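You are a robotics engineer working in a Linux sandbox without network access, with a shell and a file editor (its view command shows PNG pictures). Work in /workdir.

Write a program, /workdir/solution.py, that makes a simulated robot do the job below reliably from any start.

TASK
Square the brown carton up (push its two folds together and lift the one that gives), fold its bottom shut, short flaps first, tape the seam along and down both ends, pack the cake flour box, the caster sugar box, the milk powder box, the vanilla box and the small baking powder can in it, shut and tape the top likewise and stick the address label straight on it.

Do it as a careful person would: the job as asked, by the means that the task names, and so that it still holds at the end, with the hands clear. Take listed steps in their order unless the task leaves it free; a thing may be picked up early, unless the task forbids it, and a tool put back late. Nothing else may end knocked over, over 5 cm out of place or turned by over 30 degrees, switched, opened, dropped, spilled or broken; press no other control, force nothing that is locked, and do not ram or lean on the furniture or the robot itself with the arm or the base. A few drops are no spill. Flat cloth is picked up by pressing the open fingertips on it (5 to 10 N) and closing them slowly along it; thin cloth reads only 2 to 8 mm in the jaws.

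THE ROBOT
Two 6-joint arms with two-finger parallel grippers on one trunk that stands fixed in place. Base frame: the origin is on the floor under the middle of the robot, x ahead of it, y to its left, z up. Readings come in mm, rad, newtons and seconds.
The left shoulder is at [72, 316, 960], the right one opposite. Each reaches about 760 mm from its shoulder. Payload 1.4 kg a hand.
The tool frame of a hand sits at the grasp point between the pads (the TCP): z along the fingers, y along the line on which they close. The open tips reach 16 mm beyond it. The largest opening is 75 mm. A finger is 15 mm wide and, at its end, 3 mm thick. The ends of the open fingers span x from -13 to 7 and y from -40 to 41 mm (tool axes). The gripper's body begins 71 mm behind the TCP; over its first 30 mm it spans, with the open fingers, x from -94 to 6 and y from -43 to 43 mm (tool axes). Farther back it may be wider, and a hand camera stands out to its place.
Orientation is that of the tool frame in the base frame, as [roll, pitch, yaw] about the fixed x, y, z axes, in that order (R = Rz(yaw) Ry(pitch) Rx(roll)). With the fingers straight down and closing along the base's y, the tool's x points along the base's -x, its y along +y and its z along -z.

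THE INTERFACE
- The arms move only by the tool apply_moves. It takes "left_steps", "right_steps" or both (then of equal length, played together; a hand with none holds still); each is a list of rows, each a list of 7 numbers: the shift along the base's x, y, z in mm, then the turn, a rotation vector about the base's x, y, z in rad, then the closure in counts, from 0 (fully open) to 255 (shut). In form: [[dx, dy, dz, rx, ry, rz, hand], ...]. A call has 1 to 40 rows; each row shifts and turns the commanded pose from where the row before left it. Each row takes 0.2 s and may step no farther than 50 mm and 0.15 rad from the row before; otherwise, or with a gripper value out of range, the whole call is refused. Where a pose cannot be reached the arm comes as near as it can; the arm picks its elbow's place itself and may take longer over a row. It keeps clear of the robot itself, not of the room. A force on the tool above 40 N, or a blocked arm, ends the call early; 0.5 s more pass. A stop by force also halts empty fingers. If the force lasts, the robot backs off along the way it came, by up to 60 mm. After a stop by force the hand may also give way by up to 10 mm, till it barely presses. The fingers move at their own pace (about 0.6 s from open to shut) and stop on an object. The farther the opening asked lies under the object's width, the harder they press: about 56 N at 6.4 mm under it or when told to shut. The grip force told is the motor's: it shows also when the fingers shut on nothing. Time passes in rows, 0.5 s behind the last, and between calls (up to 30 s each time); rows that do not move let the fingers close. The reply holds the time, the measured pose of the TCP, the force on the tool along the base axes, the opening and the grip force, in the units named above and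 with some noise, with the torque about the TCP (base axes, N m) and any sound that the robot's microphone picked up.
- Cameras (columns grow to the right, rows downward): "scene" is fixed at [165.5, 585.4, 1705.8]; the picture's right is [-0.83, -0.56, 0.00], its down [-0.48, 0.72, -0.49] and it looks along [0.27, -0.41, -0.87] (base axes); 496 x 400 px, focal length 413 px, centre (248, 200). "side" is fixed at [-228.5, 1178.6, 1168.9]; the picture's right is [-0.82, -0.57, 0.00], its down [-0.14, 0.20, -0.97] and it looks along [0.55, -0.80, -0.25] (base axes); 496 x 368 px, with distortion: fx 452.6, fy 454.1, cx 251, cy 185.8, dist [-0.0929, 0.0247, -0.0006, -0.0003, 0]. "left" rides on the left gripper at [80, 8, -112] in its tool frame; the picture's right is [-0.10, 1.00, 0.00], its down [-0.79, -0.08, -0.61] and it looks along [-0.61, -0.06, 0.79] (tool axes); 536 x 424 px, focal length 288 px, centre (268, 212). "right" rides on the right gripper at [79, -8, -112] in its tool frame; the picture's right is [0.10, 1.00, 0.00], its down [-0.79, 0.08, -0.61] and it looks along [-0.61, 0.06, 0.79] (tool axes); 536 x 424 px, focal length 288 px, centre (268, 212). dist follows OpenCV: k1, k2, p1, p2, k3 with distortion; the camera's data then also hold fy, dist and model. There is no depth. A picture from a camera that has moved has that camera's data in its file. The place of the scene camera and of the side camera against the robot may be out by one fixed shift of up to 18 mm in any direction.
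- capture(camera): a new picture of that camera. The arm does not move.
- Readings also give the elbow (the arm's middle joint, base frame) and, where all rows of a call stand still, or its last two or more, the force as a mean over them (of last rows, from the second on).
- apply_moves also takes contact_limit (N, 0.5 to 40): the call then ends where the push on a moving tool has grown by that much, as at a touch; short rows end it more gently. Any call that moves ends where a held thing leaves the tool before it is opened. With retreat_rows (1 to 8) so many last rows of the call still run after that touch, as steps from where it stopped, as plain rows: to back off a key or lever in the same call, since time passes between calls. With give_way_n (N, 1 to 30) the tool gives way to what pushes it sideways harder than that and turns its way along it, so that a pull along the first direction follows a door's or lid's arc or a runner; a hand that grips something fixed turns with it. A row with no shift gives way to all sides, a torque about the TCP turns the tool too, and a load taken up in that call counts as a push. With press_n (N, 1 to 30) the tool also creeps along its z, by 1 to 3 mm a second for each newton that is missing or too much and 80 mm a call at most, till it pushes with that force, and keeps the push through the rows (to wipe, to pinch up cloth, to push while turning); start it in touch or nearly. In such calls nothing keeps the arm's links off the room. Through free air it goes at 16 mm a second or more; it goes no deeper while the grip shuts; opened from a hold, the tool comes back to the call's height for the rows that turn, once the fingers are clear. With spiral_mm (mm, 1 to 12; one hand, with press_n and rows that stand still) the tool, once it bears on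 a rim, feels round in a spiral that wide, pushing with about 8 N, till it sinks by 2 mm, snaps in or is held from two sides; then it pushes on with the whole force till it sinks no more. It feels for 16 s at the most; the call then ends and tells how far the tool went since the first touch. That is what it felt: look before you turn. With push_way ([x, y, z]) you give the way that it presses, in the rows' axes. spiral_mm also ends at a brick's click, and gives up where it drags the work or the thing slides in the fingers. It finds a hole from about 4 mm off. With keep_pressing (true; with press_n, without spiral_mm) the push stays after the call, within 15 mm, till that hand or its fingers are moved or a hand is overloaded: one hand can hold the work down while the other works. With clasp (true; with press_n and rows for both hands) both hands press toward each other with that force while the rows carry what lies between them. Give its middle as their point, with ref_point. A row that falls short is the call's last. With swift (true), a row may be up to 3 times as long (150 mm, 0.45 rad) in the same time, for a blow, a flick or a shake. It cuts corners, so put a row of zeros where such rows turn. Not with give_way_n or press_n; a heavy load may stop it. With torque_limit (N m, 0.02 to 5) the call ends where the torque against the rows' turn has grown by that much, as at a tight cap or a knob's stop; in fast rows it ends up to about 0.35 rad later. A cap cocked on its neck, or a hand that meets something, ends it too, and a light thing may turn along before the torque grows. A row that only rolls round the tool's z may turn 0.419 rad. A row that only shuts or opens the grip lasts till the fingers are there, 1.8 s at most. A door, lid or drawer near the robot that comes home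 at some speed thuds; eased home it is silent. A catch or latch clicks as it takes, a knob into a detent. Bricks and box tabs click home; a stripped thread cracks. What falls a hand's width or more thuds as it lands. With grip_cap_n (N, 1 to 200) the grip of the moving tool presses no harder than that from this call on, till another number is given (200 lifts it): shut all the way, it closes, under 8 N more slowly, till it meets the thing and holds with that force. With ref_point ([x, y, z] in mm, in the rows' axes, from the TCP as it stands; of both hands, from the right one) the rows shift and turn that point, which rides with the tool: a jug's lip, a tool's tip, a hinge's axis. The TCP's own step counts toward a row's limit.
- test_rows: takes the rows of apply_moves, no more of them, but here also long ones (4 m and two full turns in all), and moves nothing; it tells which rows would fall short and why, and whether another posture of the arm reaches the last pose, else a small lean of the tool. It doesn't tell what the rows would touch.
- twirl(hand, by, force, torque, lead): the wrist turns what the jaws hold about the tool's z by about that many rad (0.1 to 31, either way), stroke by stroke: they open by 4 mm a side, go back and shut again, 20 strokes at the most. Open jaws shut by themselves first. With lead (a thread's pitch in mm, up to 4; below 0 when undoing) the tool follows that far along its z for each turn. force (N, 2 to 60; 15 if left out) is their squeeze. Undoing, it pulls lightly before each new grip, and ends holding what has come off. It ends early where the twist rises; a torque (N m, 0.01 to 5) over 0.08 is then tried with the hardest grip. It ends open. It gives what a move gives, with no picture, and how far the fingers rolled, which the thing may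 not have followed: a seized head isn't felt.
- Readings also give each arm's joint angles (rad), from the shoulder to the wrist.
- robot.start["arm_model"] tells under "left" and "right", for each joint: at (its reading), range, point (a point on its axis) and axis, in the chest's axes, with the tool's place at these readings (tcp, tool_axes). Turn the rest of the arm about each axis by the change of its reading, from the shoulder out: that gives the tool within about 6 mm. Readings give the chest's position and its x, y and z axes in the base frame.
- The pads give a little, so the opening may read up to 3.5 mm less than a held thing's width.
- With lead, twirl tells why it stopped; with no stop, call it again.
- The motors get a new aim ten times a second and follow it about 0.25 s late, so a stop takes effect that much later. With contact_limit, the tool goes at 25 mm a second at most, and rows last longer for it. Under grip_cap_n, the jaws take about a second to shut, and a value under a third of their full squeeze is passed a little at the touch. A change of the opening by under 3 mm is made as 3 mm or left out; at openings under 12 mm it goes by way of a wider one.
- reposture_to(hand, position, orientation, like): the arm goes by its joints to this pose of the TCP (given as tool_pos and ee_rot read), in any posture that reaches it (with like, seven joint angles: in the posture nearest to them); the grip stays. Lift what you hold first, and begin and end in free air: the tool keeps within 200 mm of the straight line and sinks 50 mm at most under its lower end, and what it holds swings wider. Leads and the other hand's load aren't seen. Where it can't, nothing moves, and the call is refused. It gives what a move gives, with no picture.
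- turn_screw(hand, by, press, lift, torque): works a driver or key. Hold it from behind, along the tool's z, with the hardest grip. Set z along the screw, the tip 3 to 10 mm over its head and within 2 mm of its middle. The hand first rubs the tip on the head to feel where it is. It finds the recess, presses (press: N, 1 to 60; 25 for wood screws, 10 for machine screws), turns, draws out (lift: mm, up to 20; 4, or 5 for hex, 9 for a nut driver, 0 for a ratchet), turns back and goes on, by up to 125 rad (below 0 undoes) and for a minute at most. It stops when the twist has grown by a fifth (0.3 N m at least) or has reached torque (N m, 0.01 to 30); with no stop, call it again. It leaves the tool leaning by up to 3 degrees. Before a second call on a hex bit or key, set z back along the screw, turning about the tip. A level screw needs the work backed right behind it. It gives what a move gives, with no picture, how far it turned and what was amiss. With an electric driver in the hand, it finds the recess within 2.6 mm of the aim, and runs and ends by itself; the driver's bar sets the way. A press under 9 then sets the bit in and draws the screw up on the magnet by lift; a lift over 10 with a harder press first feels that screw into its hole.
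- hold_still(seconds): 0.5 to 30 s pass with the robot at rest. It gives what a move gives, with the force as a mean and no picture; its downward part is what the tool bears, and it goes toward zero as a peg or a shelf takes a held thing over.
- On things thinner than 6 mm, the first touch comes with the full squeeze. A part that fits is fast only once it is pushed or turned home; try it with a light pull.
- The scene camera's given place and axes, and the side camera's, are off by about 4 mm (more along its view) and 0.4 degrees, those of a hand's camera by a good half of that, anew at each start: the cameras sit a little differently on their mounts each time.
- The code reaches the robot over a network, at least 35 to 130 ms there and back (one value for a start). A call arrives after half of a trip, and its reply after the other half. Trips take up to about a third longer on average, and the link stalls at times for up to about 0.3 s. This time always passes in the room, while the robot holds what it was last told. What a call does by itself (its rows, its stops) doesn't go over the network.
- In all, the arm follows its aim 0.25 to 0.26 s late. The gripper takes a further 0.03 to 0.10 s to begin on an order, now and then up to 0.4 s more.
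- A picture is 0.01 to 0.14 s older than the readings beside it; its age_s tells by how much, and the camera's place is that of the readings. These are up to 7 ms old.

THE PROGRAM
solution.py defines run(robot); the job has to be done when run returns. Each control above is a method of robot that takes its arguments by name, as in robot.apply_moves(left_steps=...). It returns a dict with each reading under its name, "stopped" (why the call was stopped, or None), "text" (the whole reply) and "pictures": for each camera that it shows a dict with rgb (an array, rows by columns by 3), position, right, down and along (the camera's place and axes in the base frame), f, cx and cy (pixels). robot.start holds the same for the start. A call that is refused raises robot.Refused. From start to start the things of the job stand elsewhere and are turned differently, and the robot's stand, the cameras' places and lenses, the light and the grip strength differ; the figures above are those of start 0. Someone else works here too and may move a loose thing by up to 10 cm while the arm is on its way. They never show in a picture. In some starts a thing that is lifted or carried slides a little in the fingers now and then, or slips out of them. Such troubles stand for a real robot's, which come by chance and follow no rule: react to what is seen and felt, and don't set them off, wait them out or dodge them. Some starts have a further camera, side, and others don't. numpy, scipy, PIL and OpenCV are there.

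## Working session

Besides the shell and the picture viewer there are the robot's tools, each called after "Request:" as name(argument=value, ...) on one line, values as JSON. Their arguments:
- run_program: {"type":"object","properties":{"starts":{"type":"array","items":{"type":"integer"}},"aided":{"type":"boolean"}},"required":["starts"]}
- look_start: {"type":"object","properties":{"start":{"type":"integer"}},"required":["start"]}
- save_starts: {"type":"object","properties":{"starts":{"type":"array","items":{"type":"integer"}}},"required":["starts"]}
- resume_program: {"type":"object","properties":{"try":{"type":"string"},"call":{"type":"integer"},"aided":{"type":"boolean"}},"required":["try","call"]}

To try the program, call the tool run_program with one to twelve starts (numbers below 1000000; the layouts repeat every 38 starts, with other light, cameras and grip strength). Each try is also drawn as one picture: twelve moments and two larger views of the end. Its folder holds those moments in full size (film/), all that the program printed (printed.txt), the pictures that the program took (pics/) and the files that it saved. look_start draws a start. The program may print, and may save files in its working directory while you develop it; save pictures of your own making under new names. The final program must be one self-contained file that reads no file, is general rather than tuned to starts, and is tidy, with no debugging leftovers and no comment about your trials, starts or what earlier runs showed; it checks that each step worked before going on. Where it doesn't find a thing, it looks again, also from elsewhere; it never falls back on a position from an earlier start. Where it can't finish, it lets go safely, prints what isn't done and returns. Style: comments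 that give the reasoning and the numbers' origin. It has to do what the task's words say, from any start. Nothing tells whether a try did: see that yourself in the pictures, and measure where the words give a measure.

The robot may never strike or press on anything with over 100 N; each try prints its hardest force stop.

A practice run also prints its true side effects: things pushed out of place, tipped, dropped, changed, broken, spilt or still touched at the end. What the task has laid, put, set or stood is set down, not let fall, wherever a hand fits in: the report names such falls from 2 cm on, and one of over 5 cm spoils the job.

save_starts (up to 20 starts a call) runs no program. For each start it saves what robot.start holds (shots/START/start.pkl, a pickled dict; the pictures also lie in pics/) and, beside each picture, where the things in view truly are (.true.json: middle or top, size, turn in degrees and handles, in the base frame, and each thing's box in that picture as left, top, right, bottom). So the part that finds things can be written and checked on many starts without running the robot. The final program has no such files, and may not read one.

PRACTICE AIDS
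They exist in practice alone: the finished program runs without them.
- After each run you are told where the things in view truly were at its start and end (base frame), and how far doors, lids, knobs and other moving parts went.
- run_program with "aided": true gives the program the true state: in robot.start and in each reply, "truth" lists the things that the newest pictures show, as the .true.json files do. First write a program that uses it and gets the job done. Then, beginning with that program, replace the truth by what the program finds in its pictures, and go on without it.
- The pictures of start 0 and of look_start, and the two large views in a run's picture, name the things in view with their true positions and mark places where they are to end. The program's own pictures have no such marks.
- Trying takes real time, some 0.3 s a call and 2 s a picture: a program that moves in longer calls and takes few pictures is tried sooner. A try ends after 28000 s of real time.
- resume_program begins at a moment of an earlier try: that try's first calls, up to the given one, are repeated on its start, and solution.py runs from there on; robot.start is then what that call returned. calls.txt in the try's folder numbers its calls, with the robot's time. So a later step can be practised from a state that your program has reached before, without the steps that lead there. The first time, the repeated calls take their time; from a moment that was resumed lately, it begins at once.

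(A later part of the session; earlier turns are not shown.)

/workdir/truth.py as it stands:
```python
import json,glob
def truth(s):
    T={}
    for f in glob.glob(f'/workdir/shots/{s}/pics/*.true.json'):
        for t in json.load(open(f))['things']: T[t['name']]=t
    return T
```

```bash
cd /workdir && cat ex.py
```

```text
from dev import *
def square(r,C,u,along=-25,wr=7):
    v=cross(Z,u); C=C+along*u; A=C+110*v; Cc=C-260*v; yaw=np.degrees(np.arctan2(u[1],u[0]))
    R={h:rot(u,-s*35)@pointing(33,yaw,0) for h,s in SIDE.items()}
    w={LEFT:0,RIGHT:wr}
    tip={h:vec(7,-s*(3+w[h]/2),16) for h,s in SIDE.items()}
    hz={h:(w[h]+6)*np.sin(np.radians(35)) for h in SIDE}
    at=lambda h,p:(p-R[h]@tip[h],R[h])
    now=lambda h:r.arm[h].point(tip[h])
    def go(a,b,**k): r.follow({LEFT:[at(LEFT,a)],RIGHT:[at(RIGHT,b)]},**k)
    def push(F,d=v):
        for h,s in SIDE.items(): r.arm[h].push,r.arm[h].touch=-s*F*d,tip[h]
    def tell(t): print(t,now(LEFT),now(RIGHT),'d',round(np.linalg.norm(now(LEFT)-now(RIGHT)),1),'F',r.arm[RIGHT].force,'wall',wall(peek(r)))
    for h in SIDE: r.arm[h].grip=jaws(w[h])
    a,c=A+hz[LEFT]*Z,Cc+hz[RIGHT]*Z
    r.swing({LEFT:at(LEFT,a+9*v+90*Z),RIGHT:at(RIGHT,c-14*v+90*Z)})
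    go(a+9*v+18*Z,c-14*v+18*Z,speed=80,wait=1); r.settle(*SIDE,tries=2)
    go(a+9*v-4*Z,c-14*v-4*Z,speed=40,wait=1); tell('touch')
    a=now(LEFT); c[2]=now(RIGHT)[2]; span=lambda:np.linalg.norm(now(LEFT)-now(RIGHT))
    r.line(RIGHT,*at(RIGHT,c-14*v+2*Z),speed=30,wait=1); r.settle(RIGHT,within=1,tries=2); tell('hover')
    c=c+v*((a-c)@v-370)
    for k in range(3):
        r.line(RIGHT,*at(RIGHT,c+8*v+(2+2*k)*Z),speed=30,wait=1); tell('meet')
        if span()<374: break
    a,z=now(LEFT),c[2]; c=now(RIGHT); c[2]=z
    push(4); go(a-3*Z,c-3*Z,wait=1); tell('push')
    assert 365<span()<375
    push(9); go(a-3*Z,c-2*Z,wait=1); tell('push')
    assert 365<span()<375
    span0=span(); a,c=now(LEFT),now(RIGHT); v=unit((a-c)*[1,1,0]); B=c+150*v-5.2*Z
    def corner(t): t=np.radians(t); return B+150*(-v*np.cos(t)+Z*np.sin(t))
    last=2
    for th,F in ((4,15),(9,20),(24,16),(45,6),(70,3),(100,3)):
        push(F,unit(a-corner(th)))
        ts=np.linspace(last,th,2+int((th-last)/12))[1:]; last=th
        r.follow({LEFT:[at(LEFT,a-2*Z)]*len(ts),RIGHT:[at(RIGHT,corner(t)) for t in ts]},speed=60,wait=1); tell('th%d'%th)
        if th<=24: assert span()>span0-20
        if th==24: assert span()<span0-4
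    return dict(a=a,B=B,v=v,u=cross(v,Z),R=R,tip=tip)

def gun_truth(r,cams=('scene','right')):
    T=peek(r,cams)
    if 'red tape gun' not in T:
        import truth; l=truth.truth(36)['address label']; print('gun not listed'); T['red tape gun']=dict(centre=vec(*l['centre'][:2],777)+rot(Z,l['yaw']+90)@vec(89,147,0),yaw=l['yaw']+90)
    g=T['red tape gun']; return vec(*g['centre'])-SHIFT,rot(Z,g['yaw'])
def grasp_pose(G,flip,beta=0,ga=-72):
    o,Rg=G; a,b,c=Rg.T
    return o+Rg@vec(ga,-17,0),frame(-c*np.cos(np.radians(beta))+a*np.sin(np.radians(beta)),y=-b if flip else b)
def take(r,P,w=50):
    r.arm[RIGHT].grip=jaws(w)
    r.travel({RIGHT:(P[0]+90*Z,P[1])}); r.line(RIGHT,P[0]+30*Z,wait=1); r.settle(RIGHT,tries=2)
    r.line(RIGHT,P[0],speed=80,wait=1); r.grip({RIGHT:SHUT},wait=5); show(r,RIGHT,'gripped')
def pivot(G,deg):
    o,Rg=G; c=o+Rg@vec(34,7.5,0); Q=rot(Z,deg); return c+Q@(o-c),Q@Rg
def regrasp(r):
    G=gun_truth(r); take(r,grasp_pose(G,0,10))
    turn=next(d for d in range(-30,-90,-2) if r.arm[RIGHT].room(grasp_pose(pivot(G,d),1))>.1); print('turn',turn)
    r.follow({RIGHT:[grasp_pose(pivot(G,d),0,10) for d in np.linspace(0,turn,8)[1:]]},speed=100,wait=1); show(r,RIGHT,'pivoted')
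    r.grip({RIGHT:jaws(50)}); r.shift(RIGHT,90*Z)
    G2=gun_truth(r); r.room.things['gun']=gun_boxes(*G2); print(G2[0],pivot(G,turn)[0],np.degrees(rotvec(G2[1])))
    P=grasp_pose(G2,1); take(r,P)
    p,R=r.arm[RIGHT].pose(); G2=gun_truth(r,('scene',))
    return R.T@(G2[0]-p),R.T@G2[1]
SH=vec(16,11,0)
def gun_tool(hold,roller,az,psi):
    t=rot(Z,az)@X; a=-Z*np.cos(np.radians(psi))-t*np.sin(np.radians(psi)); b=-t*np.cos(np.radians(psi))+Z*np.sin(np.radians(psi))
    Rg=np.column_stack([a,b,cross(a,b)]); R=Rg@hold[1].T
    return roller-Rg@vec(141,-50,0)-R@hold[0],R
def leaning(h,along,lean,tilt):
    u=cross(along,Z); yaw=np.degrees(np.arctan2(u[1],u[0]))
    return rot(along,-tilt)@rot(u,-SIDE[h]*lean)@pointing(0,yaw)
def tip_at(p,R,tip=vec(-3,0,16)): return p-R@tip,R
def overfold(r,c,goal=138):
    v=c.R[:,0]*[1,1,0]; v=unit(v); B=c.wall(FRONT)[0]-110*v; B[2]=743.5
    top=lambda t:B+150*(-v*np.cos(np.radians(t))+Z*np.sin(np.radians(t)))+3.5*Z+70*v
    R=leaning(LEFT,v,18,12); L=r.arm[LEFT]; tip=vec(7,3,16)
    L.push=0*Z; p,R0=L.aim
    r.follow({LEFT:[(p+20*v+10*Z,R0),(p+70*v+170*Z,R0),tip_at(top(c.skew)+30*Z,R,tip)]},wait=1); r.settle(LEFT,tries=1)
    r.line(LEFT,*tip_at(top(c.skew)-6*Z,R,tip),speed=50,wait=1); c=carton_truth(r,c,tag='on top'); print(L.point(tip),top(c.skew),L.force)
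    r.arm[RIGHT].push=0*Z; r.follow({RIGHT:[(r.arm[RIGHT].aim[0]+d,r.arm[RIGHT].aim[1]) for d in (-25*v,-70*v+40*Z)]}); c=carton_truth(r,c,tag='right off')
    last=c.skew
    for th,dz in ((115,-6),(goal,-5),(115,-3),(95,0)):
        r.follow({LEFT:[tip_at(top(t)+dz*Z,R,tip) for t in np.linspace(last,th,4)[1:]]},speed=70,wait=1); last=th
        if th==goal: r.link.hold_still(seconds=12)
        c=carton_truth(r,c,tag='th%d'%th); print(L.point(tip),L.force)
    r.shift(LEFT,40*Z,wait=2); return carton_truth(r,c,tag='free')
CT={h:vec(-3,-SIDE[h]*3,16) for h in SIDE}
def clasp_poses(G,along,tilt,gap,lean=38):
    return {h:tip_at(G+SIDE[h]*(113.5+gap)*along,leaning(h,along,lean,tilt),CT[h]) for h in SIDE}
def both(r,poses,**k): return r.follow({h:[P[h] for P in poses] for h in SIDE},**k)
def tips(r): return [r.arm[h].point(CT[h]) for h in SIDE]
def clasp(r,G,along,tilt,top,F=5):
    for h in SIDE: r.arm[h].grip=SHUT
    r.swing(clasp_poses(G*[1,1,0]+top*Z,along,tilt/2,35),speed=200)
    both(r,[clasp_poses(G,along,tilt,22)],wait=1); r.settle(*SIDE,tries=1)
    both(r,[clasp_poses(G,along,tilt,-8)],speed=40,wait=1); a,b=tips(r); print('meet',a,b,(a-b)@along)
    for h in SIDE: r.arm[h].push=-SIDE[h]*F*along
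    both(r,[clasp_poses(G,along,tilt,-4)],speed=40,wait=2); a,b=tips(r); print('clasp',a,b,(a-b)@along,r.arm[LEFT].force,r.arm[RIGHT].force)
def short_flaps(r,c,end,deep,frm=0,holds=(0,)):
    along=unit(c.R[:,0]*[1,1,0]); near=-cross(along,Z)
    def P(phi,gap=0):
        o={}
        for h in SIDE:
            way,n=c.flap(end,h,phi); d=c.wall(h)[2]
            p=c.hinge(end,h)+56*way+(3.5+gap)*n+d*np.sign(d@near)*20
            o[h]=tip_at(p,leaning(h,along,np.interp(phi,(0,90,150,170),(36,24,2,-8)),np.interp(phi,(45,120),(22,10))),CT[h])
        return o
    r.travel(P(frm,22)); r.settle(*SIDE,tries=1)
    for hold in holds:
        both(r,[P(f) for f in np.linspace(frm,deep,9)],speed=90,wait=2); d=carton_truth(r,c,tag='deep%d'%deep); print(tips(r))
        if hold: r.link.hold_still(seconds=hold)
        frm=80
        both(r,[P(f) for f in np.linspace(deep,frm,5)[1:]]+[P(frm,30)],speed=90,wait=2); d=carton_truth(r,d,tag='rest after %d'%hold)
    return d
class Long:
    def __init__(s,c,end):
        s.c,s.end=c,end; s.along=unit(c.R[:,0]*[1,1,0]); s.out=cross(s.along,Z); s.top=c.p+50.5*Z
        s.near,s.far=(FRONT,BACK) if c.R[:,1]@s.out>0 else (BACK,FRONT)
def pinch_pose(c,key,h,lean,off,depth=16,bend=0):
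    way,n=c.flap(*key); s=SIDE[h]; along=c.R[:,0]*np.sign(c.R[1,0])
    p=c.hinge(*key)+(75-depth)*way+1.75*n+off*along
    way=way*np.cos(np.radians(bend))+n*np.sin(np.radians(bend)); l=np.radians(lean)
    return p,frame(-way*np.cos(l)-s*along*np.sin(l),x=s*along*np.cos(l)-way*np.sin(l))
def moved(c,Q,about,by=0*Z): return Carton(about+Q@(c.p-about)+by,Q@c.R,c.skew,c.flaps)
def corners(c): return np.array([c.hinge(e,w)+k*75*c.flap(e,w)[0]+3.5*c.wall(w)[1]+s*c.wall(w)[3]/2*c.wall(w)[2] for e in (BOTTOM,TOP) for w in WALLS for s in (1,-1) for k in (0,1)])
def resting(c,gap=0): return moved(c,np.eye(3),0*Z,(740+gap-corners(c)[:,2].min())*Z)
def stand_plan(c,goal,az,h=LEFT,lean=34,off=-20,bend=22,drag=50):
    along=unit(c.R[:,0]*[1,1,0]); key=(BOTTOM,BACK); az0=np.degrees(np.arctan2(along[1],along[0])); cs=[]; al=rot(Z,az)@X
    goal=vec(*goal,0)-drag/2*al
    for th,t,gap in ((0,0,0),(bend/2,0,0),(bend,0,0),(38,0,2),(55,.15,10),(72,.5,18),(90,1,22),(90,1,3)):
        cs.append(resting(Carton(c.p+t*(goal-c.p),rot(Z,t*(az-az0))@rot(along,th)@c.R,c.skew,c.flaps),gap))
    return cs,[pinch_pose(d,key,h,lean,off,bend=b) for d,b in zip(cs,[bend,bend/2]+[0]*9)]
def stand(r,c,goal,az,h=LEFT,drag=50,**k):
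    cs,P=stand_plan(c,goal,az,h,drag=drag,**k); a=r.arm[h]; back=-c.R[:,2]; al=cs[-1].R[:,0]
    a.grip=jaws(44); r.travel({h:(P[0][0]+55*back,P[0][1])}); r.line(h,P[0][0]+42*back,wait=1); r.settle(h,tries=1)
    r.line(h,*P[0],speed=70,wait=1); carton_truth(r,c,tag='in')
    a.grip=SHUT; r.follow({h:[(P[0][0]+z*Z,P[0][1]) for z in (0,4,10,16)]+P[1:3]},speed=80,wait=1); carton_truth(r,cs[2],tag='pinched'); print(cs[2].p,a.width)
    r.follow({h:P[3:-1]},speed=100,wait=2); carton_truth(r,cs[-2],tag='high'); print(cs[-2].p,a.width)
    p,R=P[-1]; H=cs[-1].hinge(BOTTOM,BACK); Q=rot(al,-9); p2,R2=H+Q@(p-H),Q@R
    r.line(h,p2,R2,speed=40,wait=1); carton_truth(r,cs[-1],tag='down')
    r.line(h,p2+drag*al,R2,speed=50,wait=1); carton_truth(r,cs[-1],tag='dragged')
    r.line(h,p+drag*al-4*Z,R,speed=40,wait=1); carton_truth(r,cs[-1],tag='level')
    r.grip({h:jaws(40)},wait=3); r.shift(h,-55*a.aim[1][:,2]); return carton_truth(r,cs[-1],tag='free')
def end_pinch(c,key,h,phi,lean,bulk,off=96,r0=55):
    way,n=c.flap(*key,phi); s=SIDE[h]; along=c.R[:,0]*np.sign(c.R[1,0]); l=np.radians(lean)
    return c.hinge(*key)+r0*way+1.75*n+s*off*along,frame(-way*np.cos(l)-s*along*np.sin(l),x=bulk*(s*along*np.cos(l)-way*np.sin(l)))
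def astride(c,end,h,off,z,lean,tilt=0,shift=0):
    g=Long(c,end); s=SIDE[h]; l=np.radians(lean)
    return tip_at(g.top+off*g.along+shift*g.out+(3.5+z)*Z,rot(g.along,-tilt)@frame(-Z*np.cos(l)-s*g.along*np.sin(l),x=s*g.along),vec(7,0,16))
def roll_flap(r,c,end,w,lean,most=75,F=5):
    a=r.arm[LEFT]; P=lambda f:end_pinch(c,(end,w),LEFT,f,lean,1,off=98,r0=55); f0=c.flaps[end,w]
    top=max(f for f in range(0,most+1,2) if all(a.room(P(g))>.06 for g in range(0,f+1,6)) and a.room(P(f))>.06)
    a.grip=jaws(32); a.touch=0*Z; r.travel({LEFT:back(P(f0),55)}); r.line(LEFT,*back(P(f0),45),wait=1); r.settle(LEFT,tries=2)
    r.line(LEFT,*P(f0),speed=70,wait=1); r.grip({LEFT:SHUT},wait=5); print(a.width,top)
    r.follow({LEFT:[(*P(f0),-F*Z)]+[P(f) for f in np.linspace(f0,top,8)[1:]]},speed=60,wait=1); d=carton_truth(r,c,tag='top'); show(r,LEFT)
    return d,P,top
def back(Q,d): return Q[0]-d*Q[1][:,2],Q[1]
def long8(r,c,end):
    g=Long(c,end); Rr=r.arm[RIGHT]
    d,P,top=roll_flap(r,c,end,g.near,76); r.link.hold_still(seconds=5); rest=.58*top
    r.follow({LEFT:[P((top+rest)/2),(*P(rest),0*Z)]},speed=70); r.grip({LEFT:jaws(30)},wait=3); r.line(LEFT,*back(P(rest),50),wait=1)
    c=carton_truth(r,c,tag='rest')
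    c,P,top=roll_flap(r,c,end,g.far,82,54)
    A=lambda z,t=0,s=0:astride(c,end,RIGHT,0,z,45,t,s)
    Rr.grip=OPEN; Rr.touch=vec(7,0,16); r.travel({RIGHT:A(75,10,-4)}); r.settle(RIGHT,tries=1)
    r.line(RIGHT,*A(36,4,-4),speed=70,wait=1); r.grip({RIGHT:jaws(55)}); carton_truth(r,c,tag='astride')
    r.arm[LEFT].grip=jaws(26); r.follow({LEFT:[(*P(top),0*Z)]},wait=2); r.line(LEFT,*back(P(top),50),wait=1); carton_truth(r,c,tag='handed')
    Rr.grip=jaws(36); r.line(RIGHT,*A(24),-8*Z,speed=50,wait=1); carton_truth(r,c,tag='z24'); show(r,RIGHT)
    Rr.grip=jaws(26); r.line(RIGHT,*A(0),-12*Z,speed=50,wait=1); carton_truth(r,c,tag='z0'); show(r,RIGHT)
    r.line(RIGHT,*A(0),-17*Z,speed=50,wait=1); carton_truth(r,c,tag='17N'); show(r,RIGHT)
    r.link.hold_still(seconds=10)
    for F in (14,11,8): r.line(RIGHT,*A(0),-F*Z,speed=50,wait=2); carton_truth(r,c,tag='%dN'%F); show(r,RIGHT)
    Rr.grip=jaws(50); r.follow({RIGHT:[(*A(30),0*Z),A(75,10)]},speed=70,wait=1)
    return carton_truth(r,c,tag='rest')
SOLE=vec(-57,0,-17)
def sole(c,end,off,z,twist,across=0,lean=0,a=41):
    g=Long(c,end); way=rot(Z,twist)@g.out; a=np.radians(a)
    return tip_at(g.top+off*g.along+across*g.out+(3.5+z)*Z,rot(way,-lean)@frame(way*np.sin(a)-Z*np.cos(a),x=way),SOLE)
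def press_shut(r,c,end,off=55,twist=15,lean=15,across=6):
    L=r.arm[LEFT]; S=lambda z,a=across:sole(c,end,off,z,twist,a,lean); L.grip=SHUT; L.touch=SOLE
    z0=75*np.cos(np.radians(min(c.flaps[end,FRONT],c.flaps[end,BACK])))
    r.travel({LEFT:S(z0+22)}); r.settle(LEFT,tries=1)
    for z,F in ((z0-4,1),(50,8),(36,14),(18,15),(0,13),(-2,17)):
        if z>z0-3: continue
        r.line(LEFT,*S(z,across*z/z0),-F*Z,speed=40,wait=1); d=carton_truth(r,c,tag='z%d'%z); show(r,LEFT)
    return d,S

def hold_shut(r,c,end,off=72,twist=15,lean=15,F=12):
    L=r.arm[LEFT]; S=lambda z:sole(c,end,off,z,twist,0,lean); L.grip=SHUT; L.touch=SOLE
    r.travel({LEFT:S(70)}); r.settle(LEFT,tries=1)
    r.follow({LEFT:[(*S(46),-1*Z),(*S(30),-5*Z),(*S(14),-8*Z),(*S(0),-F*Z)]},speed=50,wait=2); d=carton_truth(r,c,tag='shut'); show(r,LEFT)
    return d,S
def gun_in_hand(r,hold):
    a=r.arm[RIGHT]; a.load=(4.3,hold[0]+hold[1]@vec(10,0,0)); a.touch=hold[0]+hold[1]@vec(141,-50,0)
    B=np.vstack([rod((-150,-17,0),(-30,-17,0),16,6),rod((34,7.5,3),(34,7.5,3),60,1),rod((100,-30,0),(100,-30,0),32,1),rod((141,-50,-16),(141,-50,16),14,3)])
    a.held=carried(B,*hold); r.room.things.pop('gun',None)
def tellgun(r,g,tag):
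    a=r.arm[RIGHT]; M=np.array([g.along,g.out,Z]); T=peek(r); t=T.get('red tape gun',{})
    print(tag,f'#{r.link.n} roller',M@(a.point(a.touch)-g.top),'F',M@a.force,'tw',a.twist*10,'w',a.width,'gun',t.get('centre'),t.get('tilt'),[ (k,v) for k,v in T.items() if 'tape' in k and k not in('red tape gun','tape board')])
def straddle(r,c,end,off=85,lean=35,F=17,r0=55):
    L=r.arm[LEFT]; L.touch=vec(7,0,16); f0=(c.flaps[end,FRONT]+c.flaps[end,BACK])/2
    def A(f,k=1,up=0):
        s,co=np.sin(np.radians(f)),np.cos(np.radians(f))
        return (*astride(c,end,LEFT,off,r0*co+3.5*s-3.5+up,lean),-k*14*s*max(f-f0,0)/(90-f0)*Z,jaws(2*(75-r0*s+3.5*co)))
    L.grip=OPEN; r.travel({LEFT:A(f0,0,34)[:2]}); r.settle(LEFT,tries=2)
    r.follow({LEFT:[A(f0)]},speed=60,wait=1); carton_truth(r,c,tag='on'); show(r,LEFT)
    r.follow({LEFT:[A(f) for f in np.linspace(f0,72,4)[1:]]},speed=40,wait=1); carton_truth(r,c,tag='72'); show(r,LEFT)
    r.follow({LEFT:[A(81),A(90),A(90,F/14)]},speed=40,wait=2); d=carton_truth(r,c,tag='shut'); show(r,LEFT)
    return d,A
def true_hold(r,hold,tag=None):
    p,R=r.arm[RIGHT].pose(); t=peek(r).get('red tape gun',{})
    if 'handles' not in t: return vec(71,-17,0),hold[1]
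    o=vec(*t['centre'])-SHIFT; Rg=R@hold[1]
    u,v=unit(Rg@vec(-94,-17,0)),unit(vec(*t['handles'][0])-vec(*t['centre'])); Rg=turned(cross(u,v))@Rg
    h=(R.T@(o-p),R.T@Rg)
    if tag: print(tag,'hold',h[0],np.degrees(rotvec(h[1]@np.diag([1,-1,-1]))),'tilt',t['tilt'],round(np.degrees(np.arccos(Rg[2,2])),1))
    return h
def tellgun(r,g,tag):
    a=r.arm[RIGHT]; M=np.array([g.along,g.out,Z]); p,R=a.pose(); h=true_hold(r,(0*Z,np.diag([1.,-1,-1]))); Rg=R@h[1]; o=p+R@h[0]
    print(tag,f'#{r.link.n} roller',M@(a.point(a.touch)-g.top),'true',M@(o+Rg@vec(141,-50,0)-g.top),'axis',np.degrees(M@Rg[:,2])[[0,2]],'psi %.0f'%np.degrees(np.arctan2(-Rg[:,0]@g.along,-Rg[2,0])),'slip',h[0],np.degrees(rotvec(h[1]@np.diag([1,-1,-1])))[1:],'F',M@a.force)
```

```bash
cd /workdir && cat ex2.py; cat solution.py
```

```text
from ex import *
import truth
def azimuth(v): return np.degrees(np.arctan2(v[1],v[0]))
TURNS=[pointing(t,a,k) for t in (0,15,30,45,60) for a in (range(0,360,30) if t else [0]) for k in range(0,360,30)]
TIP=np.array([(x,y,16.) for x in (-13,7) for y in (-3,3)])
def poke_pose(p,normal,R): return p-R@TIP[np.argmin(TIP@(normal@R))],R
def poke_plan(r,h,spots):
    # spots: (point, outward normal, carton boxes)
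    fixed=r.room.boxes(but=('carton',)); total=None; steps=[]
    for p,n,boxes in spots:
        found=[]
        for R in TURNS:
            if R[:,2]@n>0.1: continue
            P=poke_pose(p,n,R); q,room=joints_for(h,*P)
            if room<.12: continue
            B=arm_balls(h,q,0); far=np.linalg.norm(B[:,:3]-p,axis=1); B[:,3]+=np.minimum(.12*far,16); B=B[far>26]
            gap=gaps(B,boxes+fixed).min()
            if gap>0: found.append((P,q,60*max(0,.4-room)+6*max(0,4-gap)))
        if not found: raise Trouble(f'no way for the {h} fingers to {np.round(p)}')
        Q,cost=np.array([f[1] for f in found])*JOINT_LEVER,np.array([f[2] for f in found])
        if total is None: total,before=cost,None
        else:
            M=total[None]+(cdist(Q,last)/20)**2; before=M.argmin(1); total=M.min(1)+cost
        steps.append((found,before)); last=Q
    k=total.argmin(); way=[]
    for found,before in steps[::-1]:
        way.insert(0,found[k][0]); k=before[k] if before is not None else None
    return way
def turn_round(r,c,az,goal):
    left=(az-azimuth(c.R[:,0]))%180; left+=180*(left<90)
    while left>8:
        a=azimuth(c.R[:,0]); c=yaw_stroke(r,c,left,goal); left-=(azimuth(c.R[:,0])-a+90)%360-90
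    return relabel(c,1)
def yaw_stroke(r,c,most,goal):
    best=(0,)
    for w in WALLS:
        m,n,_,wd=c.wall(w); d=m+3.5*n+cross(Z,n)*(wd/2-22)+22*Z-c.p; lo,hi=(-130,-28) if w in SIDE else (-120,-2)
        if lo<azimuth(d) and min(most,hi-azimuth(d))>best[0]: best=(min(most,hi-azimuth(d)),d,n)
    deg,d,n=best; ts=np.linspace(0,1,int(abs(deg)/14)+2)
    cs=[moved(c,rot(Z,deg*t),c.p,t*(vec(*goal,c.p[2])-c.p)) for t in ts]; ways={}; ns={}
    for h in SIDE:
        F=rot(Z,90+90*SIDE[h]); ns[h]=[rot(Z,deg*t)@F@n for t in ts]
        ways[h]=poke_plan(r,h,[(k.p+rot(Z,deg*t)@F@d,m,k.boxes()) for t,k,m in zip(ts,cs,ns[h])])
        r.arm[h].grip=SHUT
    off=lambda i,g,z=0:{h:(ways[h][i][0]+g*ns[h][i]+z*Z,ways[h][i][1]) for h in SIDE}
    r.travel(off(0,20)); r.settle(*SIDE,tries=1)
    r.follow({h:ways[h]+[off(-1,20)[h]] for h in SIDE},speed=70,wait=1)
    return see(r,cs[-1],'turned %d'%deg)
def strip(r,c,hold,to=113):
    g=Long(c,BOTTOM); az=azimuth(g.along); al=g.along; L=r.arm[LEFT]
    side=[0]; G=lambda s,z,psi,fs=0,fz=0:(*gun_tool(hold,g.top+s*al+z*Z+side[0]*g.out,az,psi),fs*al+fz*Z)
    H=L.aim; down=L.push; brace=lambda f:(*H,down-f*al)
    r.travel({RIGHT:G(-150,-48,-35)[:2]}); r.settle(RIGHT,tries=2)
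    r.follow({RIGHT:[G(-125,-48,-35),G(-125,-48,-35,6)],LEFT:[brace(0),brace(3)]},speed=40,wait=2); tellgun(r,g,'wall')
    r.follow({RIGHT:[G(-125,-12,-35,6,.5)]},speed=40,wait=1); tellgun(r,g,'up')
    r.follow({RIGHT:[G(-127,-12,-35),G(-138,0,-30),G(-132,26,-15),G(-100,28,5)],LEFT:[brace(0)]*4},speed=60,wait=1); r.settle(RIGHT,tries=1); see(r,c,'over')
    r.follow({RIGHT:[G(-100,10,5)]},speed=40,wait=1); tellgun(r,g,'touch')
    r.follow({RIGHT:[G(-100,14,5,0,-5)]},speed=40,wait=1); tellgun(r,g,'top')
    def onward(s):
        R=r.arm[RIGHT]; side[0]-=.7*(R.point(R.touch)-g.top)@g.out
        r.follow({RIGHT:[G(s,14,10,1,-5)]},speed=60,wait=1); tellgun(r,g,'s%d'%s)
    onward(-60); onward(-15)
    p,R=L.aim; r.follow({LEFT:[(p,R,0*Z),(p+40*Z+40*al,R)]},speed=100); r.travel({LEFT:PARK[LEFT]}); see(r,c,'left off')
    onward(to-8)
    r.follow({RIGHT:[G(to-8,16,10),G(to-8,50,0),G(to-20,115,-20)]},speed=100,wait=1); return see(r,c,'taped')
PARK={LEFT:(vec(330,500,990),pointing(20,10)),RIGHT:(vec(330,-440,990),pointing(20,-10))}
def put_gun(r,G,hold):
    a=r.arm[RIGHT]; R=G[1]@hold[1].T; p=G[0]-R@hold[0]
    r.travel({RIGHT:(p+60*Z,R)}); r.line(RIGHT,p+14*Z,wait=1); r.settle(RIGHT,tries=2); show(r,RIGHT,'over board')
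    r.line(RIGHT,p-2*Z,speed=40,wait=1); show(r,RIGHT,'down'); a.load=(0,0*Z)
    r.line(RIGHT,p,speed=40,wait=1); r.grip({RIGHT:jaws(50)},wait=3); a.held=None; r.shift(RIGHT,90*Z)
    G2=gun_truth(r); r.room.things['gun']=gun_boxes(*G2); print('gun',G2[0],azimuth(G2[1][:,0]),'meant',G[0],azimuth(G[1][:,0])); return G2

def take_gun(r,G,ga=-42,deep=6):
    P=grasp_pose(G,1,0,ga); P=(P[0]-deep*Z,P[1]); take(r,P); p,R=r.arm[RIGHT].pose(); hold=R.T@(G[0]-p),R.T@G[1]; print('hold',hold[0])
    r.grip({RIGHT:SHUT},wait=2); true_hold(r,hold,'gripped'); gun_in_hand(r,hold); r.shift(RIGHT,70*Z,speed=60,wait=2); show(r,RIGHT,'lifted')
    if __debug__: hold=true_hold(r,hold,'lifted')
    gun_in_hand(r,hold); return hold
def press_on(r,c,off=85,lean=35,F=17):
    L=r.arm[LEFT]; L.touch=vec(7,0,16); L.grip=jaws(56); A=lambda z:astride(c,BOTTOM,LEFT,off,z,lean)
    r.travel({LEFT:A(30)}); r.settle(LEFT,tries=1); r.follow({LEFT:[A(0),(*A(0),-F/2*Z),(*A(0),-F*Z)]},speed=50,wait=2); show(r,LEFT,'pressing')
def pivot_poses(G,along,gap,lean=38,twist=12):
    out={}
    for h,s in SIDE.items():
        R=rot(Z,-s*twist)@leaning(h,along,lean,20 if s>0 else 34); out[h]=poke_pose(G+s*(113.5+gap)*along,s*along,R)
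    return out
def turn_over(r,c,goal,F=5):
    g=Long(c,BOTTOM); al=g.along; G=c.p-42*Z-4*g.out; P=lambda G,gap=-3:pivot_poses(G,al,gap)
    for h in SIDE: r.arm[h].grip=SHUT
    r.travel(P(G,24)); r.settle(*SIDE,tries=2)
    both(r,[P(G,-5)],speed=40,wait=1); a,b=tips(r); print('meet',a,b,(a-b)@al)
    for h in SIDE: r.arm[h].push=-SIDE[h]*F*al+.6*Z
    both(r,[P(G)],speed=40,wait=2); print('clasp',tips(r)); see(r,c,'clasp')
    E=vec(*goal,740+101)+12*g.out; at=lambda t,u,z:(G+t*(E-G))*[1,1,0]+(740+z)*Z+u*g.out
    def turned_by(th,p): return moved(c,rot(al,th),G,p-G)
    both(r,[P(at(0,8,112))],speed=40); both(r,[P(at(.3,0,140)),P(at(.6,-15,170))],speed=14,wait=8); see(r,turned_by(160,at(.6,-15,170)),'high')
    for t,u,z,th in ((1,-22,140,160),(1,-10,118,170),(1,0,99,180)):
        both(r,[P(at(t,u,z))],speed=25,wait=2); d=see(r,turned_by(th,at(t,u,z)),'z%d'%z); print(tips(r))
    for h in SIDE: r.arm[h].push=0*Z
    both(r,[P(at(1,0,101),0),P(at(1,0,101),25)],speed=50,wait=1)
    return relabel(see(r,d,'over'),2)
def splay(r,c,deep=-110,hold=8):
    g=Long(c,BOTTOM)
    def P(phi,gap=0,up=0):
        o={}
        for h in SIDE:
            way,n=c.flap(BOTTOM,h,phi); R=leaning(h,g.along,np.interp(phi,(-110,0),(20,-8)),12 if h==LEFT else 26)
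            o[h]=poke_pose(c.hinge(BOTTOM,h)+56*way-gap*n+up*Z-(0 if h==LEFT else 15)*g.out,-n,R)
        return o
    r.travel(P(0,24,50)); r.settle(*SIDE,tries=1); both(r,[P(0,20)],speed=100)
    both(r,[P(f) for f in np.linspace(0,deep,8)],speed=90,wait=2); d=see(r,c,'splayed')
    r.link.hold_still(seconds=hold); both(r,[P(f) for f in np.linspace(deep,-50,4)[1:]]+[P(-50,30,30)],speed=90,wait=2)
    return see(r,d,'rest')
GOODS={'cake flour box':((110,55,40),-45,36,0),'caster sugar box':((90,50,35),-35,-37,0),'milk powder box':((70,45,30),59,-40,0),'vanilla box':((75,30,28),60,40,0),'small baking powder can':((50,50,40),-10,38,40)}
def place_plan(r,c,name,packed):
    size,s,y,z=GOODS[name]; g=Long(c,BOTTOM); best=(-99,); boxes=c.boxes()+packed
    for lean,pitch,off in product((10,12,14,18),range(-25,11,5),(0,) if 'can' in name else (0,12,22)):
        Q=rot(g.along,-np.sign(y)*lean); B=Q@np.column_stack([g.along,-g.out,Z]); edge=vec(0,np.sign(y)*size[1]/2,-size[2]/2)
        mid=c.p*[1,1,0]+s*g.along+y*g.out+(747+z+size[2]/2)*Z; mid=mid+(B@np.eye(3))@(-edge)+Q.T@B@edge
        T=rot(Y,pitch*-1)@frame(-Z,x=X); hold=(vec(off,0,size[2]/2-1),T); p,R=mid+B@hold[0],B@T
        if min(joints_for(LEFT,p+k*B[:,2],R)[1] for k in (0,185-z))<.08: continue
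        gap=min(gaps(arm_balls(LEFT,joints_for(LEFT,p+k*B[:,2],R)[0],size[1]+6),boxes).min() for k in (0,25,50,80,110))
        score=min(gap,8)-.1*off-.05*lean-.03*abs(pitch)
        if score>best[0]: best=(score,gap,lean,pitch,off,hold,(p,R),B[:,2])
    print(name,'gap,lean,pitch,off',np.round(best[1:5],1)); return best[5:]
def pack(r,c,name,packed):
    L=r.arm[LEFT]; size,s,y,z=GOODS[name]; g=Long(c,BOTTOM); hold,P,up=place_plan(r,c,name,packed)
    t=truth.truth(36)[name]; m=vec(*t['centre'])-SHIFT; B=rot(Z,t['yaw']); B=B@rot(Z,180*(B[0,0]>0)); p,R=m+B@hold[0],B@hold[1]
    L.grip=jaws(min(75,size[1]+22)); r.travel({LEFT:(p+60*Z,R)}); r.line(LEFT,p+32*Z,wait=1); r.settle(LEFT,tries=2); r.line(LEFT,p,speed=60,wait=1)
    r.grip({LEFT:SHUT},wait=6,grip_cap_n=16); show(r,LEFT,'gripped'); r.room.things.pop(name)
    box=Box(0*Z,np.eye(3),size).corners(); L.held=np.column_stack([(box-hold[0])@hold[1],np.full(8,4)]); L.load=(size[0]*size[1]*size[2]/170000,-hold[0]@hold[1])
    r.shift(LEFT,60*Z,speed=100); r.travel({LEFT:(P[0]+(185-z)*up,P[1])}); r.settle(LEFT,tries=1); T=peek(r,('scene','left')); print('over',T.get(name))
    r.line(LEFT,P[0]+25*up,speed=90,wait=1); r.settle(LEFT,tries=1); show(r,LEFT,'low')
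    r.line(LEFT,P[0]-1*up,speed=40,wait=1); show(r,LEFT,'down'); peek(r,('left',)); L.load=(0,0*Z); L.held=None
    r.grip({LEFT:jaws(size[1]+9)},wait=3); r.line(LEFT,P[0]+(175-z)*up,speed=100,wait=1); T=peek(r,('scene','left'))
    d=see(r,c,'packed'); t=T.get(name)
    if t: print('  at',np.array([g.along,g.out,Z])@(vec(*t['centre'])-SHIFT-d.p*[1,1,0]),t['yaw'],t['tilt'])
    packed.append(Box(c.p*[1,1,0]+s*g.along+y*g.out+(747+z+size[2]/2)*Z,np.column_stack([g.along,-g.out,Z]),size)); return d
def short2(r,c,deep):
    g=Long(c,BOTTOM)
    def P(f,gap=0,frm={h:c.flaps[BOTTOM,h] for h in SIDE}):
        o={}
        for h in SIDE:
            phi=np.interp(f,(0,90,166),(frm[h],90,deep[h])); way,n=c.flap(BOTTOM,h,phi)
            o[h]=tip_at(c.hinge(BOTTOM,h)+56*way+(3.5+gap)*n-20*g.out,leaning(h,g.along,np.interp(phi,(-25,0,90,150,170),(42,36,24,2,-8)),np.interp(phi,(45,120),(22 if h==LEFT else 30,10))),CT[h])
        return o
    for h in SIDE: r.arm[h].grip=SHUT
    r.travel(P(0,22)); r.settle(*SIDE,tries=1)
    both(r,[P(f) for f in np.linspace(0,166,10)],speed=90,wait=2); d=see(r,c,'deep'); r.link.hold_still(seconds=9)
    both(r,[P(f) for f in np.linspace(166,80,5)[1:]]+[P(80,30)],speed=90,wait=2); return see(r,d,'rest')
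def crease(r,c,w,lean,most,F=5):
    a=r.arm[LEFT]; P=lambda f:end_pinch(c,(BOTTOM,w),LEFT,f,lean,1,off=98,r0=55); f0=c.flaps[BOTTOM,w]
    top=max(f for f in range(0,most+1,2) if all(a.room(P(g))>.06 for g in range(0,f+1,6)) and a.room(P(f))>.06)
    a.grip=jaws(32); a.touch=0*Z; r.travel({LEFT:back(P(f0),55)}); r.line(LEFT,*back(P(f0),45),wait=1); r.settle(LEFT,tries=2)
    r.line(LEFT,*P(f0),speed=70,wait=1); r.grip({LEFT:SHUT},wait=5,grip_cap_n=200); print('w',a.width,'top',top)
    r.follow({LEFT:[(*P(f0),-F*Z)]+[P(f) for f in np.linspace(f0,top,8)[1:]]},speed=60,wait=1); d=see(r,c,'top'); show(r,LEFT)
    r.link.hold_still(seconds=5); rest=.58*top
    r.follow({LEFT:[P((top+rest)/2),(*P(rest),0*Z)]},speed=70); r.grip({LEFT:jaws(30)},wait=3); r.line(LEFT,*back(P(rest),50),wait=1)
    return see(r,d,'rest')
def flatten(r,c,off=55,twist=15,lean=15):
    g=Long(c,BOTTOM); L=r.arm[LEFT]; L.grip=SHUT; L.touch=SOLE; S=lambda z,a:sole(c,BOTTOM,off,z,twist,a,lean,37)
    fn,ff=np.radians([c.flaps[BOTTOM,g.near],c.flaps[BOTTOM,g.far]]); z0,z1=75*np.cos(min(fn,ff)),75*np.cos(max(fn,ff)); a0=75*(np.sin(fn)-np.sin(ff))
    r.travel({LEFT:S(z0+22,a0)}); r.settle(LEFT,tries=1)
    r.line(LEFT,*S(z0-6,a0),-1*Z,speed=40,wait=1); see(r,c,'touch')
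    for z,F in ((z1-8,8),(36,13),(18,13),(0,13)):
        r.line(LEFT,*S(z,0),-F*Z,speed=40,wait=1); d=see(r,c,'z%d'%z); show(r,LEFT)
    r.link.hold_still(seconds=9); r.follow({LEFT:[(*S(25,0),-3*Z),(*S(45,0),0*Z),S(75,0)]},speed=70,wait=1); return see(r,d,'rest')
import sys; sys.path.insert(0,'/workdir')
from ex2 import *
import ex
ex.carton_truth=lambda r,c,tag='':see(r,c,tag)
def run(robot):
    r,st=begin(robot,'061','packed'); c=st['c']; G=st['G']; r.room.things['gun']=gun_boxes(*G)
    for n in GOODS: r.room.things.pop(n)
    c=short2(r,c,{LEFT:160,RIGHT:148}); r.travel({RIGHT:PARK[RIGHT]}); g=Long(c,BOTTOM)
    if not __debug__: c.flaps[BOTTOM,LEFT]=c.flaps[BOTTOM,RIGHT]=85; r.room.things['carton']=c.boxes()
    st['c']=c; ck(r,'short',st)
    c=crease(r,c,g.near,76,74)
    if not __debug__: c.flaps[BOTTOM,g.near]=42; r.room.things['carton']=c.boxes()
    c=crease(r,c,g.far,82,54)
    if not __debug__: c.flaps[BOTTOM,g.far]=30; r.room.things['carton']=c.boxes()
    st['c']=c; ck(r,'long',st); c=flatten(r,c)
    if not __debug__: c.flaps[BOTTOM,g.far]=c.flaps[BOTTOM,g.near]=50; r.room.things['carton']=c.boxes()
    hold=st['hold']=take_gun(r,G); c,A=straddle(r,c,BOTTOM)
    if not __debug__: c.flaps[BOTTOM,g.far]=c.flaps[BOTTOM,g.near]=90; r.room.things['carton']=c.boxes()
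    c=st['c']=strip(r,c,hold)
    G=st['G']=put_gun(r,(vec(465,-252,777),rot(Z,-45)),hold); ck(r,'strip1',st)
    if not __debug__: G=(vec(465,-252,777),rot(Z,-45)); r.room.things['gun']=gun_boxes(*G)
    c=st['c']=turn_round(r,c,120,(410,25)); ck(r,'yawed',st)
    r.travel({LEFT:PARK[LEFT]}); hold=st['hold']=take_gun(r,G); press_on(r,c); c=st['c']=strip(r,c,hold,20)
    st['G']=put_gun(r,(vec(465,-252,777),rot(Z,-45)),hold); ck(r,'strip2',st)
    c=st['c']=relabel(yaw_stroke(r,c,105,(400,20)),1); ck(r,'turned',st)
```

```bash
cd /workdir && cat dev.py; cat mock.py; cat truth.py; cat last.py
```

```text
import sys,pickle,os,glob,time,copy
import numpy as np
np.set_printoptions(precision=1,suppress=True,linewidth=170)
import sol
from sol import *
KNOWN=('clock','left_','right_','chest','left joints allow','right joints allow')
class Link:
    def __init__(s,robot,n=0): s.r=robot; s.start=robot.start; s.n=n; s.truth={}; s.clock=robot.start.get('clock',0)
    def __getattr__(s,name):
        f=getattr(s.r,name)
        def call(**kw):
            r=f(**kw); s.n+=1; s.clock=r.get('clock',s.clock)
            if r.get('truth'): s.truth={t['name']:t for t in r['truth']}
            if name!='capture':
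                x=[l for l in r['text'].split('\n') if not l.startswith(KNOWN)]
                if x: print('   !',s.n,name,' | '.join(x)[:230])
            return r
        return call
def begin(robot,frm=None,tag=None):
    sys.stdout=open('log.txt','w',buffering=1)
    if frm is None:
        r=Robot(Link(robot)); furnish(r); return r,{}
    d=sorted(glob.glob(f'/workdir/runs/{frm}*'))[-1]
    n,arms,st=pickle.load(open(f'{d}/ck_{tag}.pkl','rb'))
    L=Link(robot,n); r=Robot.__new__(Robot); r.link=L; r.arm=arms; r.reading=robot.start
    for h,a in arms.items():
        for k,val in Arm(h,pickle.load(open('/workdir/shots/0/start.pkl','rb'))).__dict__.items(): a.__dict__.setdefault(k,val)
        if isinstance(a.push,tuple): a.push,a.touch=a.push
        if h+'_tool_pos' in robot.start:
            old=a.read_pose[0]; a.read(robot.start)
            if np.linalg.norm(old-a.read_pose[0])>2: print('RESUME MISMATCH',h,old,a.read_pose[0])
            assert np.linalg.norm(old-a.read_pose[0])<8
    r.room=Room(); furnish(r)
    if 'c' in st: r.room.things['carton']=st['c'].boxes()
    return r,st
def ck(r,tag,st=None):
    r.grip({h:a.grip for h,a in r.arm.items()},wait=1)
    pickle.dump((r.link.n,r.arm,st or {}),open(f'ck_{tag}.pkl','wb')); print('== CK',tag,'call',r.link.n,'t',r.link.clock)
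def show(r,h,tag=''):
    a=r.arm[h]; p,R=a.pose()
    print(f"{tag} {h[0]} p={p} err={p-a.aim[0]} rot={np.degrees(rotvec(R@a.aim[1].T))} F={a.force} w={a.width}")
def state(r,tag='',cams=('scene',)):
    T={}
    for c in cams: r.link.capture(camera=c); T.update(r.link.truth)
    c=T.get('brown carton',{}); ins=T.get('brown carton inside',{})
    print(tag,f'#{r.link.n} carton',c.get('centre'),c.get('yaw'),c.get('tilt'),'in',ins.get('top'),' '.join(''.join(w[0] for w in n.split()[2:])+'=%g'%t['now'] for n,t in sorted(T.items()) if 'now' in t))
    return T

_look=Robot.look
def look(self,hand,*a,**k):
    v=_look(self,hand,*a,**k); v.truth=dict(getattr(self.link,'truth',{})); v.tool=self.arm[hand].pose(); v.n=getattr(self.link,'n',0)
    pickle.dump(v,open(f'view_{v.n:04d}.pkl','wb')); return v
Robot.look=look

_send=Robot.send
def send(self,rows,**k):
    ok=_send(self,rows,**k)
    with open('lag.pkl','ab') as f:
        for h in rows:
            a=self.arm[h]; pickle.dump((h,a.q,joints_for(h,*a.command)[0],a.force,a.twist),f)
    return ok
Robot.send=send

def wall(T):
    for n in ('left wall','right wall'):
        if 'brown carton '+n in T: return T['brown carton '+n]['now']
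    if 'brown carton back wall' in T: return 180-T['brown carton back wall']['now']
def peek(r,cams=('scene',)):
    T={}
    for c in cams: r.link.capture(camera=c); T.update(r.link.truth)
    return T

SHIFT=vec(16,11,0)
def carton_truth(r,guess,cams=('scene',),tag=''):
    T=peek(r,cams); obs=[]
    c=copy.deepcopy(guess); w=wall(T)
    if w is not None: c.skew=w
    for n,t in T.items():
        k=n.split()
        if n.endswith('flap'): key=(TOP if k[3]=='top' else BOTTOM,k[2]); c.flaps[key]=t['now']; obs.append((key,vec(*t['pivot'])-SHIFT))
    def res(x):
        d=Carton(x[:3],turned(x[3:6])@guess.R,c.skew); o=[d.hinge(*k)+1.75*d.wall(k[1])[1]-p for k,p in obs]
        f=d.wall(FRONT)[0]-1.75*d.R[:,1]
        if 'brown carton' in T: o.append(f-vec(*T['brown carton']['centre'])+SHIFT)
        if 'brown carton inside' in T: o.append(f+76.5*d.R[:,1]-44.5*d.R[:,2]-vec(*T['brown carton inside']['top'])+SHIFT)
        return np.r_[np.ravel(o),x[3:6]*.5]
    s=least_squares(res,np.r_[guess.p,0,0,0]); c.p,c.R=s.x[:3],turned(s.x[3:6])@guess.R
    print(tag,f'#{r.link.n} p',c.p,'along az %.0f el %.0f'%(np.degrees(np.arctan2(c.R[1,0],c.R[0,0])),np.degrees(np.arcsin(c.R[2,0]))),'top pitch %.0f'%np.degrees(np.arctan2(c.R[2,2],c.R[:,2]@cross(c.R[:,0],Z))),'skew',c.skew if w is not None else '?',' '.join(f"{'t' if k[0]>0 else 'b'}{k[1][0]}={c.flaps[k]:.0f}" for k,_ in obs if abs(c.flaps[k])>1),'res %.1f/%d'%(np.abs(s.fun).max(),len(obs)))
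    r.room.things['carton']=c.boxes()
    return c

def gun_boxes(o,Rg): return [Box(o+Rg@vec(*p),Rg,s) for p,s in (((-90,-17,0),(126,22,28)),((34,7.5,3),(104,104,58)),((115,-38,0),(78,48,56)))]
def furnish(r,n=36):
    import truth; T=truth.truth(n); th=r.room.things
    for k,t in T.items():
        if k.endswith(('box','can')): th[k]=[Box(vec(*t['centre'])-SHIFT,rot(Z,t['yaw']),t['size'])]
    l=T['address label']; p,R=vec(*l['centre'])-SHIFT,rot(Z,l['yaw']); G=R@rot(Z,90)
    th['feeder']=[Box(p*[1,1,0]+784*Z+18*G[:,0],G,(155,120,80))]
    th['gun']=gun_boxes(p*[1,1,0]+G@vec(89,147,777),G)
    th['leaflet']=[Box((760,70,850),np.eye(3),(200,420,220))]

def relabel(c,k):
    # k: 0 same, 1 half turn about the top axis, 2 about the seam, 3 about the across axis
    S=np.diag([(1,1,1),(-1,-1,1),(1,-1,-1),(-1,1,-1)][k]).astype(float)
    sw={FRONT:BACK,BACK:FRONT,LEFT:RIGHT,RIGHT:LEFT}
    m=lambda e,w:(e*int(S[2,2]),sw[w] if (S[0,0] if w in SIDE else S[1,1])<0 else w)
    return Carton(c.p,c.R@S,c.skew if k<2 else 180-c.skew,{m(*key):v for key,v in c.flaps.items()})
def see(r,guess,tag='',cams=('scene',)):
    T=peek(r,cams); w=wall(T); best=None
    for k in range(4):
        c=relabel(guess,k); obs=[]
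        if w is not None: c.skew=w
        for n,t in T.items():
            q=n.split()
            if n.endswith('flap'): key=(TOP if q[3]=='top' else BOTTOM,q[2]); c.flaps[key]=t['now']; obs.append((key,vec(*t['pivot'])-SHIFT,vec(*t['axis'])))
        def res(x):
            d=Carton(x[:3],turned(x[3:6])@c.R,c.skew); o=[d.hinge(*key)+1.75*d.wall(key[1])[1]-p for key,p,_ in obs]
            o+=[60*(cross(*d.flap(*key,0)[::-1])-a) for key,_,a in obs]
            f=d.wall(FRONT)[0]-1.75*d.R[:,1]
            if 'brown carton' in T: o.append(f-vec(*T['brown carton']['centre'])+SHIFT)
            return np.r_[np.ravel(o),x[3:6]*.5]
        s=least_squares(res,np.r_[c.p,0,0,0]); cost=np.linalg.norm(s.x[3:6])+np.abs(s.fun).max()/20
        if best is None or cost<best[0]: best=(cost,relabel(Carton(s.x[:3],turned(s.x[3:6])@c.R,c.skew,c.flaps),k),np.abs(s.fun).max(),len(obs))
    c=best[1]
    print(tag,f'#{r.link.n} p',c.p,'az %.0f el %.0f'%(np.degrees(np.arctan2(c.R[1,0],c.R[0,0])),np.degrees(np.arcsin(c.R[2,0]))),'pitch %.0f'%np.degrees(np.arctan2(c.R[2,2],c.R[:,2]@cross(c.R[:,0],Z))),'skew',c.skew if w is not None else '?',' '.join(f"{'t' if k[0]>0 else 'b'}{k[1][0]}={v:.0f}" for k,v in c.flaps.items() if abs(v)>1),'res %.1f/%d'%best[2:])
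    r.room.things['carton']=c.boxes()
    return c
# dry run of solution.py: the arms go exactly where they are aimed; catches reach and python errors
import sys,os,pickle,runpy,traceback,time
sys.path.insert(0,'/workdir')
import dev,sol,numpy as np
from sol import *
st=pickle.load(open('/workdir/shots/36/start.pkl','rb'))
import truth; TR=list(truth.truth(36).values())
l=truth.truth(36)['address label']; TR.append(dict(name='red tape gun',centre=vec(*l['centre'][:2],777)+rot(Z,l['yaw']+90)@vec(89,147,0),yaw=l['yaw']+90))
class Fake:
    start={k:v for k,v in st.items() if not k.endswith('tool_pos')}
    def capture(s,camera): return dict(st,truth=TR,text='')
    def hold_still(s,**k): return dict(text="")
def send(self,rows,**k):
    for h in rows:
        a=self.arm[h]; a.q=a.reading_for(a.aim); a.read_pose=pose_at(h,a.q); a.width=75*(1-a.grip/255); PATH.append((h,a.aim,a.width))
    ROWS.append(len(rows[h]))
    return True
PATH=[]; ROWS=[]
def ct(r,g,*a,**k): print(k.get('tag')); r.room.things['carton']=g.boxes(); return g
dev.carton_truth=ct; dev.see=lambda r,g,tag='',**k:ct(r,g,tag=tag)
sol.Robot.send=send
_f=sol.Robot.follow
def follow(self,paths,*a,**k):
    worst={}
    for i in range(len(next(iter(paths.values())))):
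        B={h:(arm.balls(joints_for(h,*paths[h][i][:2])[0]) if h in paths else arm.balls()) for h,arm in self.arm.items()}
        for h in paths:
            for n,b in self.room.things.items(): worst[h[0]+'|'+n]=min(worst.get(h[0]+'|'+n,99),gaps(B[h],b).min())
        worst['l|r']=min(worst.get('l|r',99),apartness(B[LEFT],B[RIGHT]))
    w={k:round(v) for k,v in worst.items() if v<(12 if 'carton' not in k else 5)}
    if w: print('   near',sys._getframe(1).f_code.co_name,sys._getframe(1).f_lineno,w)
    return _f(self,paths,*a,**k)
sol.Robot.follow=follow
os.makedirs('/tmp/mock',exist_ok=True); os.chdir('/tmp/mock'); out=sys.stdout; t=time.time()
try: runpy.run_path('/workdir/solution.py')['run'](Fake()); print('MOCK OK calls',len(ROWS),'robot s',round(sum(ROWS)*.2+len(ROWS)*.6),'cpu',round(time.time()-t,1),file=out)
except Exception: print(''.join(traceback.format_exc().splitlines(True)[-14:]),file=out)
if len(sys.argv)>1: print(open('log.txt').read(),file=out)
import json,glob
def truth(s):
    T={}
    for f in glob.glob(f'/workdir/shots/{s}/pics/*.true.json'):
        for t in json.load(open(f))['things']: T[t['name']]=t
    return T
# last.py cam x0,y0,x1,y1 scale cols idx,idx,...  : crops of the newest run's pictures -> v/a.png
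import glob,cv2,numpy as np,sys
d=sorted(glob.glob('runs/*'))[-1]; cam=sys.argv[1]; x0,y0,x1,y1=map(int,sys.argv[2].split(',')); s=float(sys.argv[3]); cols=int(sys.argv[4])
f=[x for x in sorted(glob.glob(d+f'/pics/*{cam}.png')) if '/000_' not in x]; print(len(f))
if len(sys.argv)>5: f=[f[int(i)] for i in sys.argv[5].split(',')]
ims=[]
for x in f:
    im=cv2.imread(x)
    if x.endswith(('left.png','right.png')): im=im[::-1,::-1]
    im=cv2.resize(im[y0:y1,x0:x1],None,fx=s,fy=s,interpolation=cv2.INTER_CUBIC); cv2.putText(im,x.split('/')[-1][:-4],(4,14),0,.5,(0,255,255)); ims.append(im)
ims+=[ims[0]*0]*(-len(ims)%cols)
cv2.imwrite('v/a.png',np.vstack([np.hstack(ims[i:i+cols]) for i in range(0,len(ims),cols)]))
```

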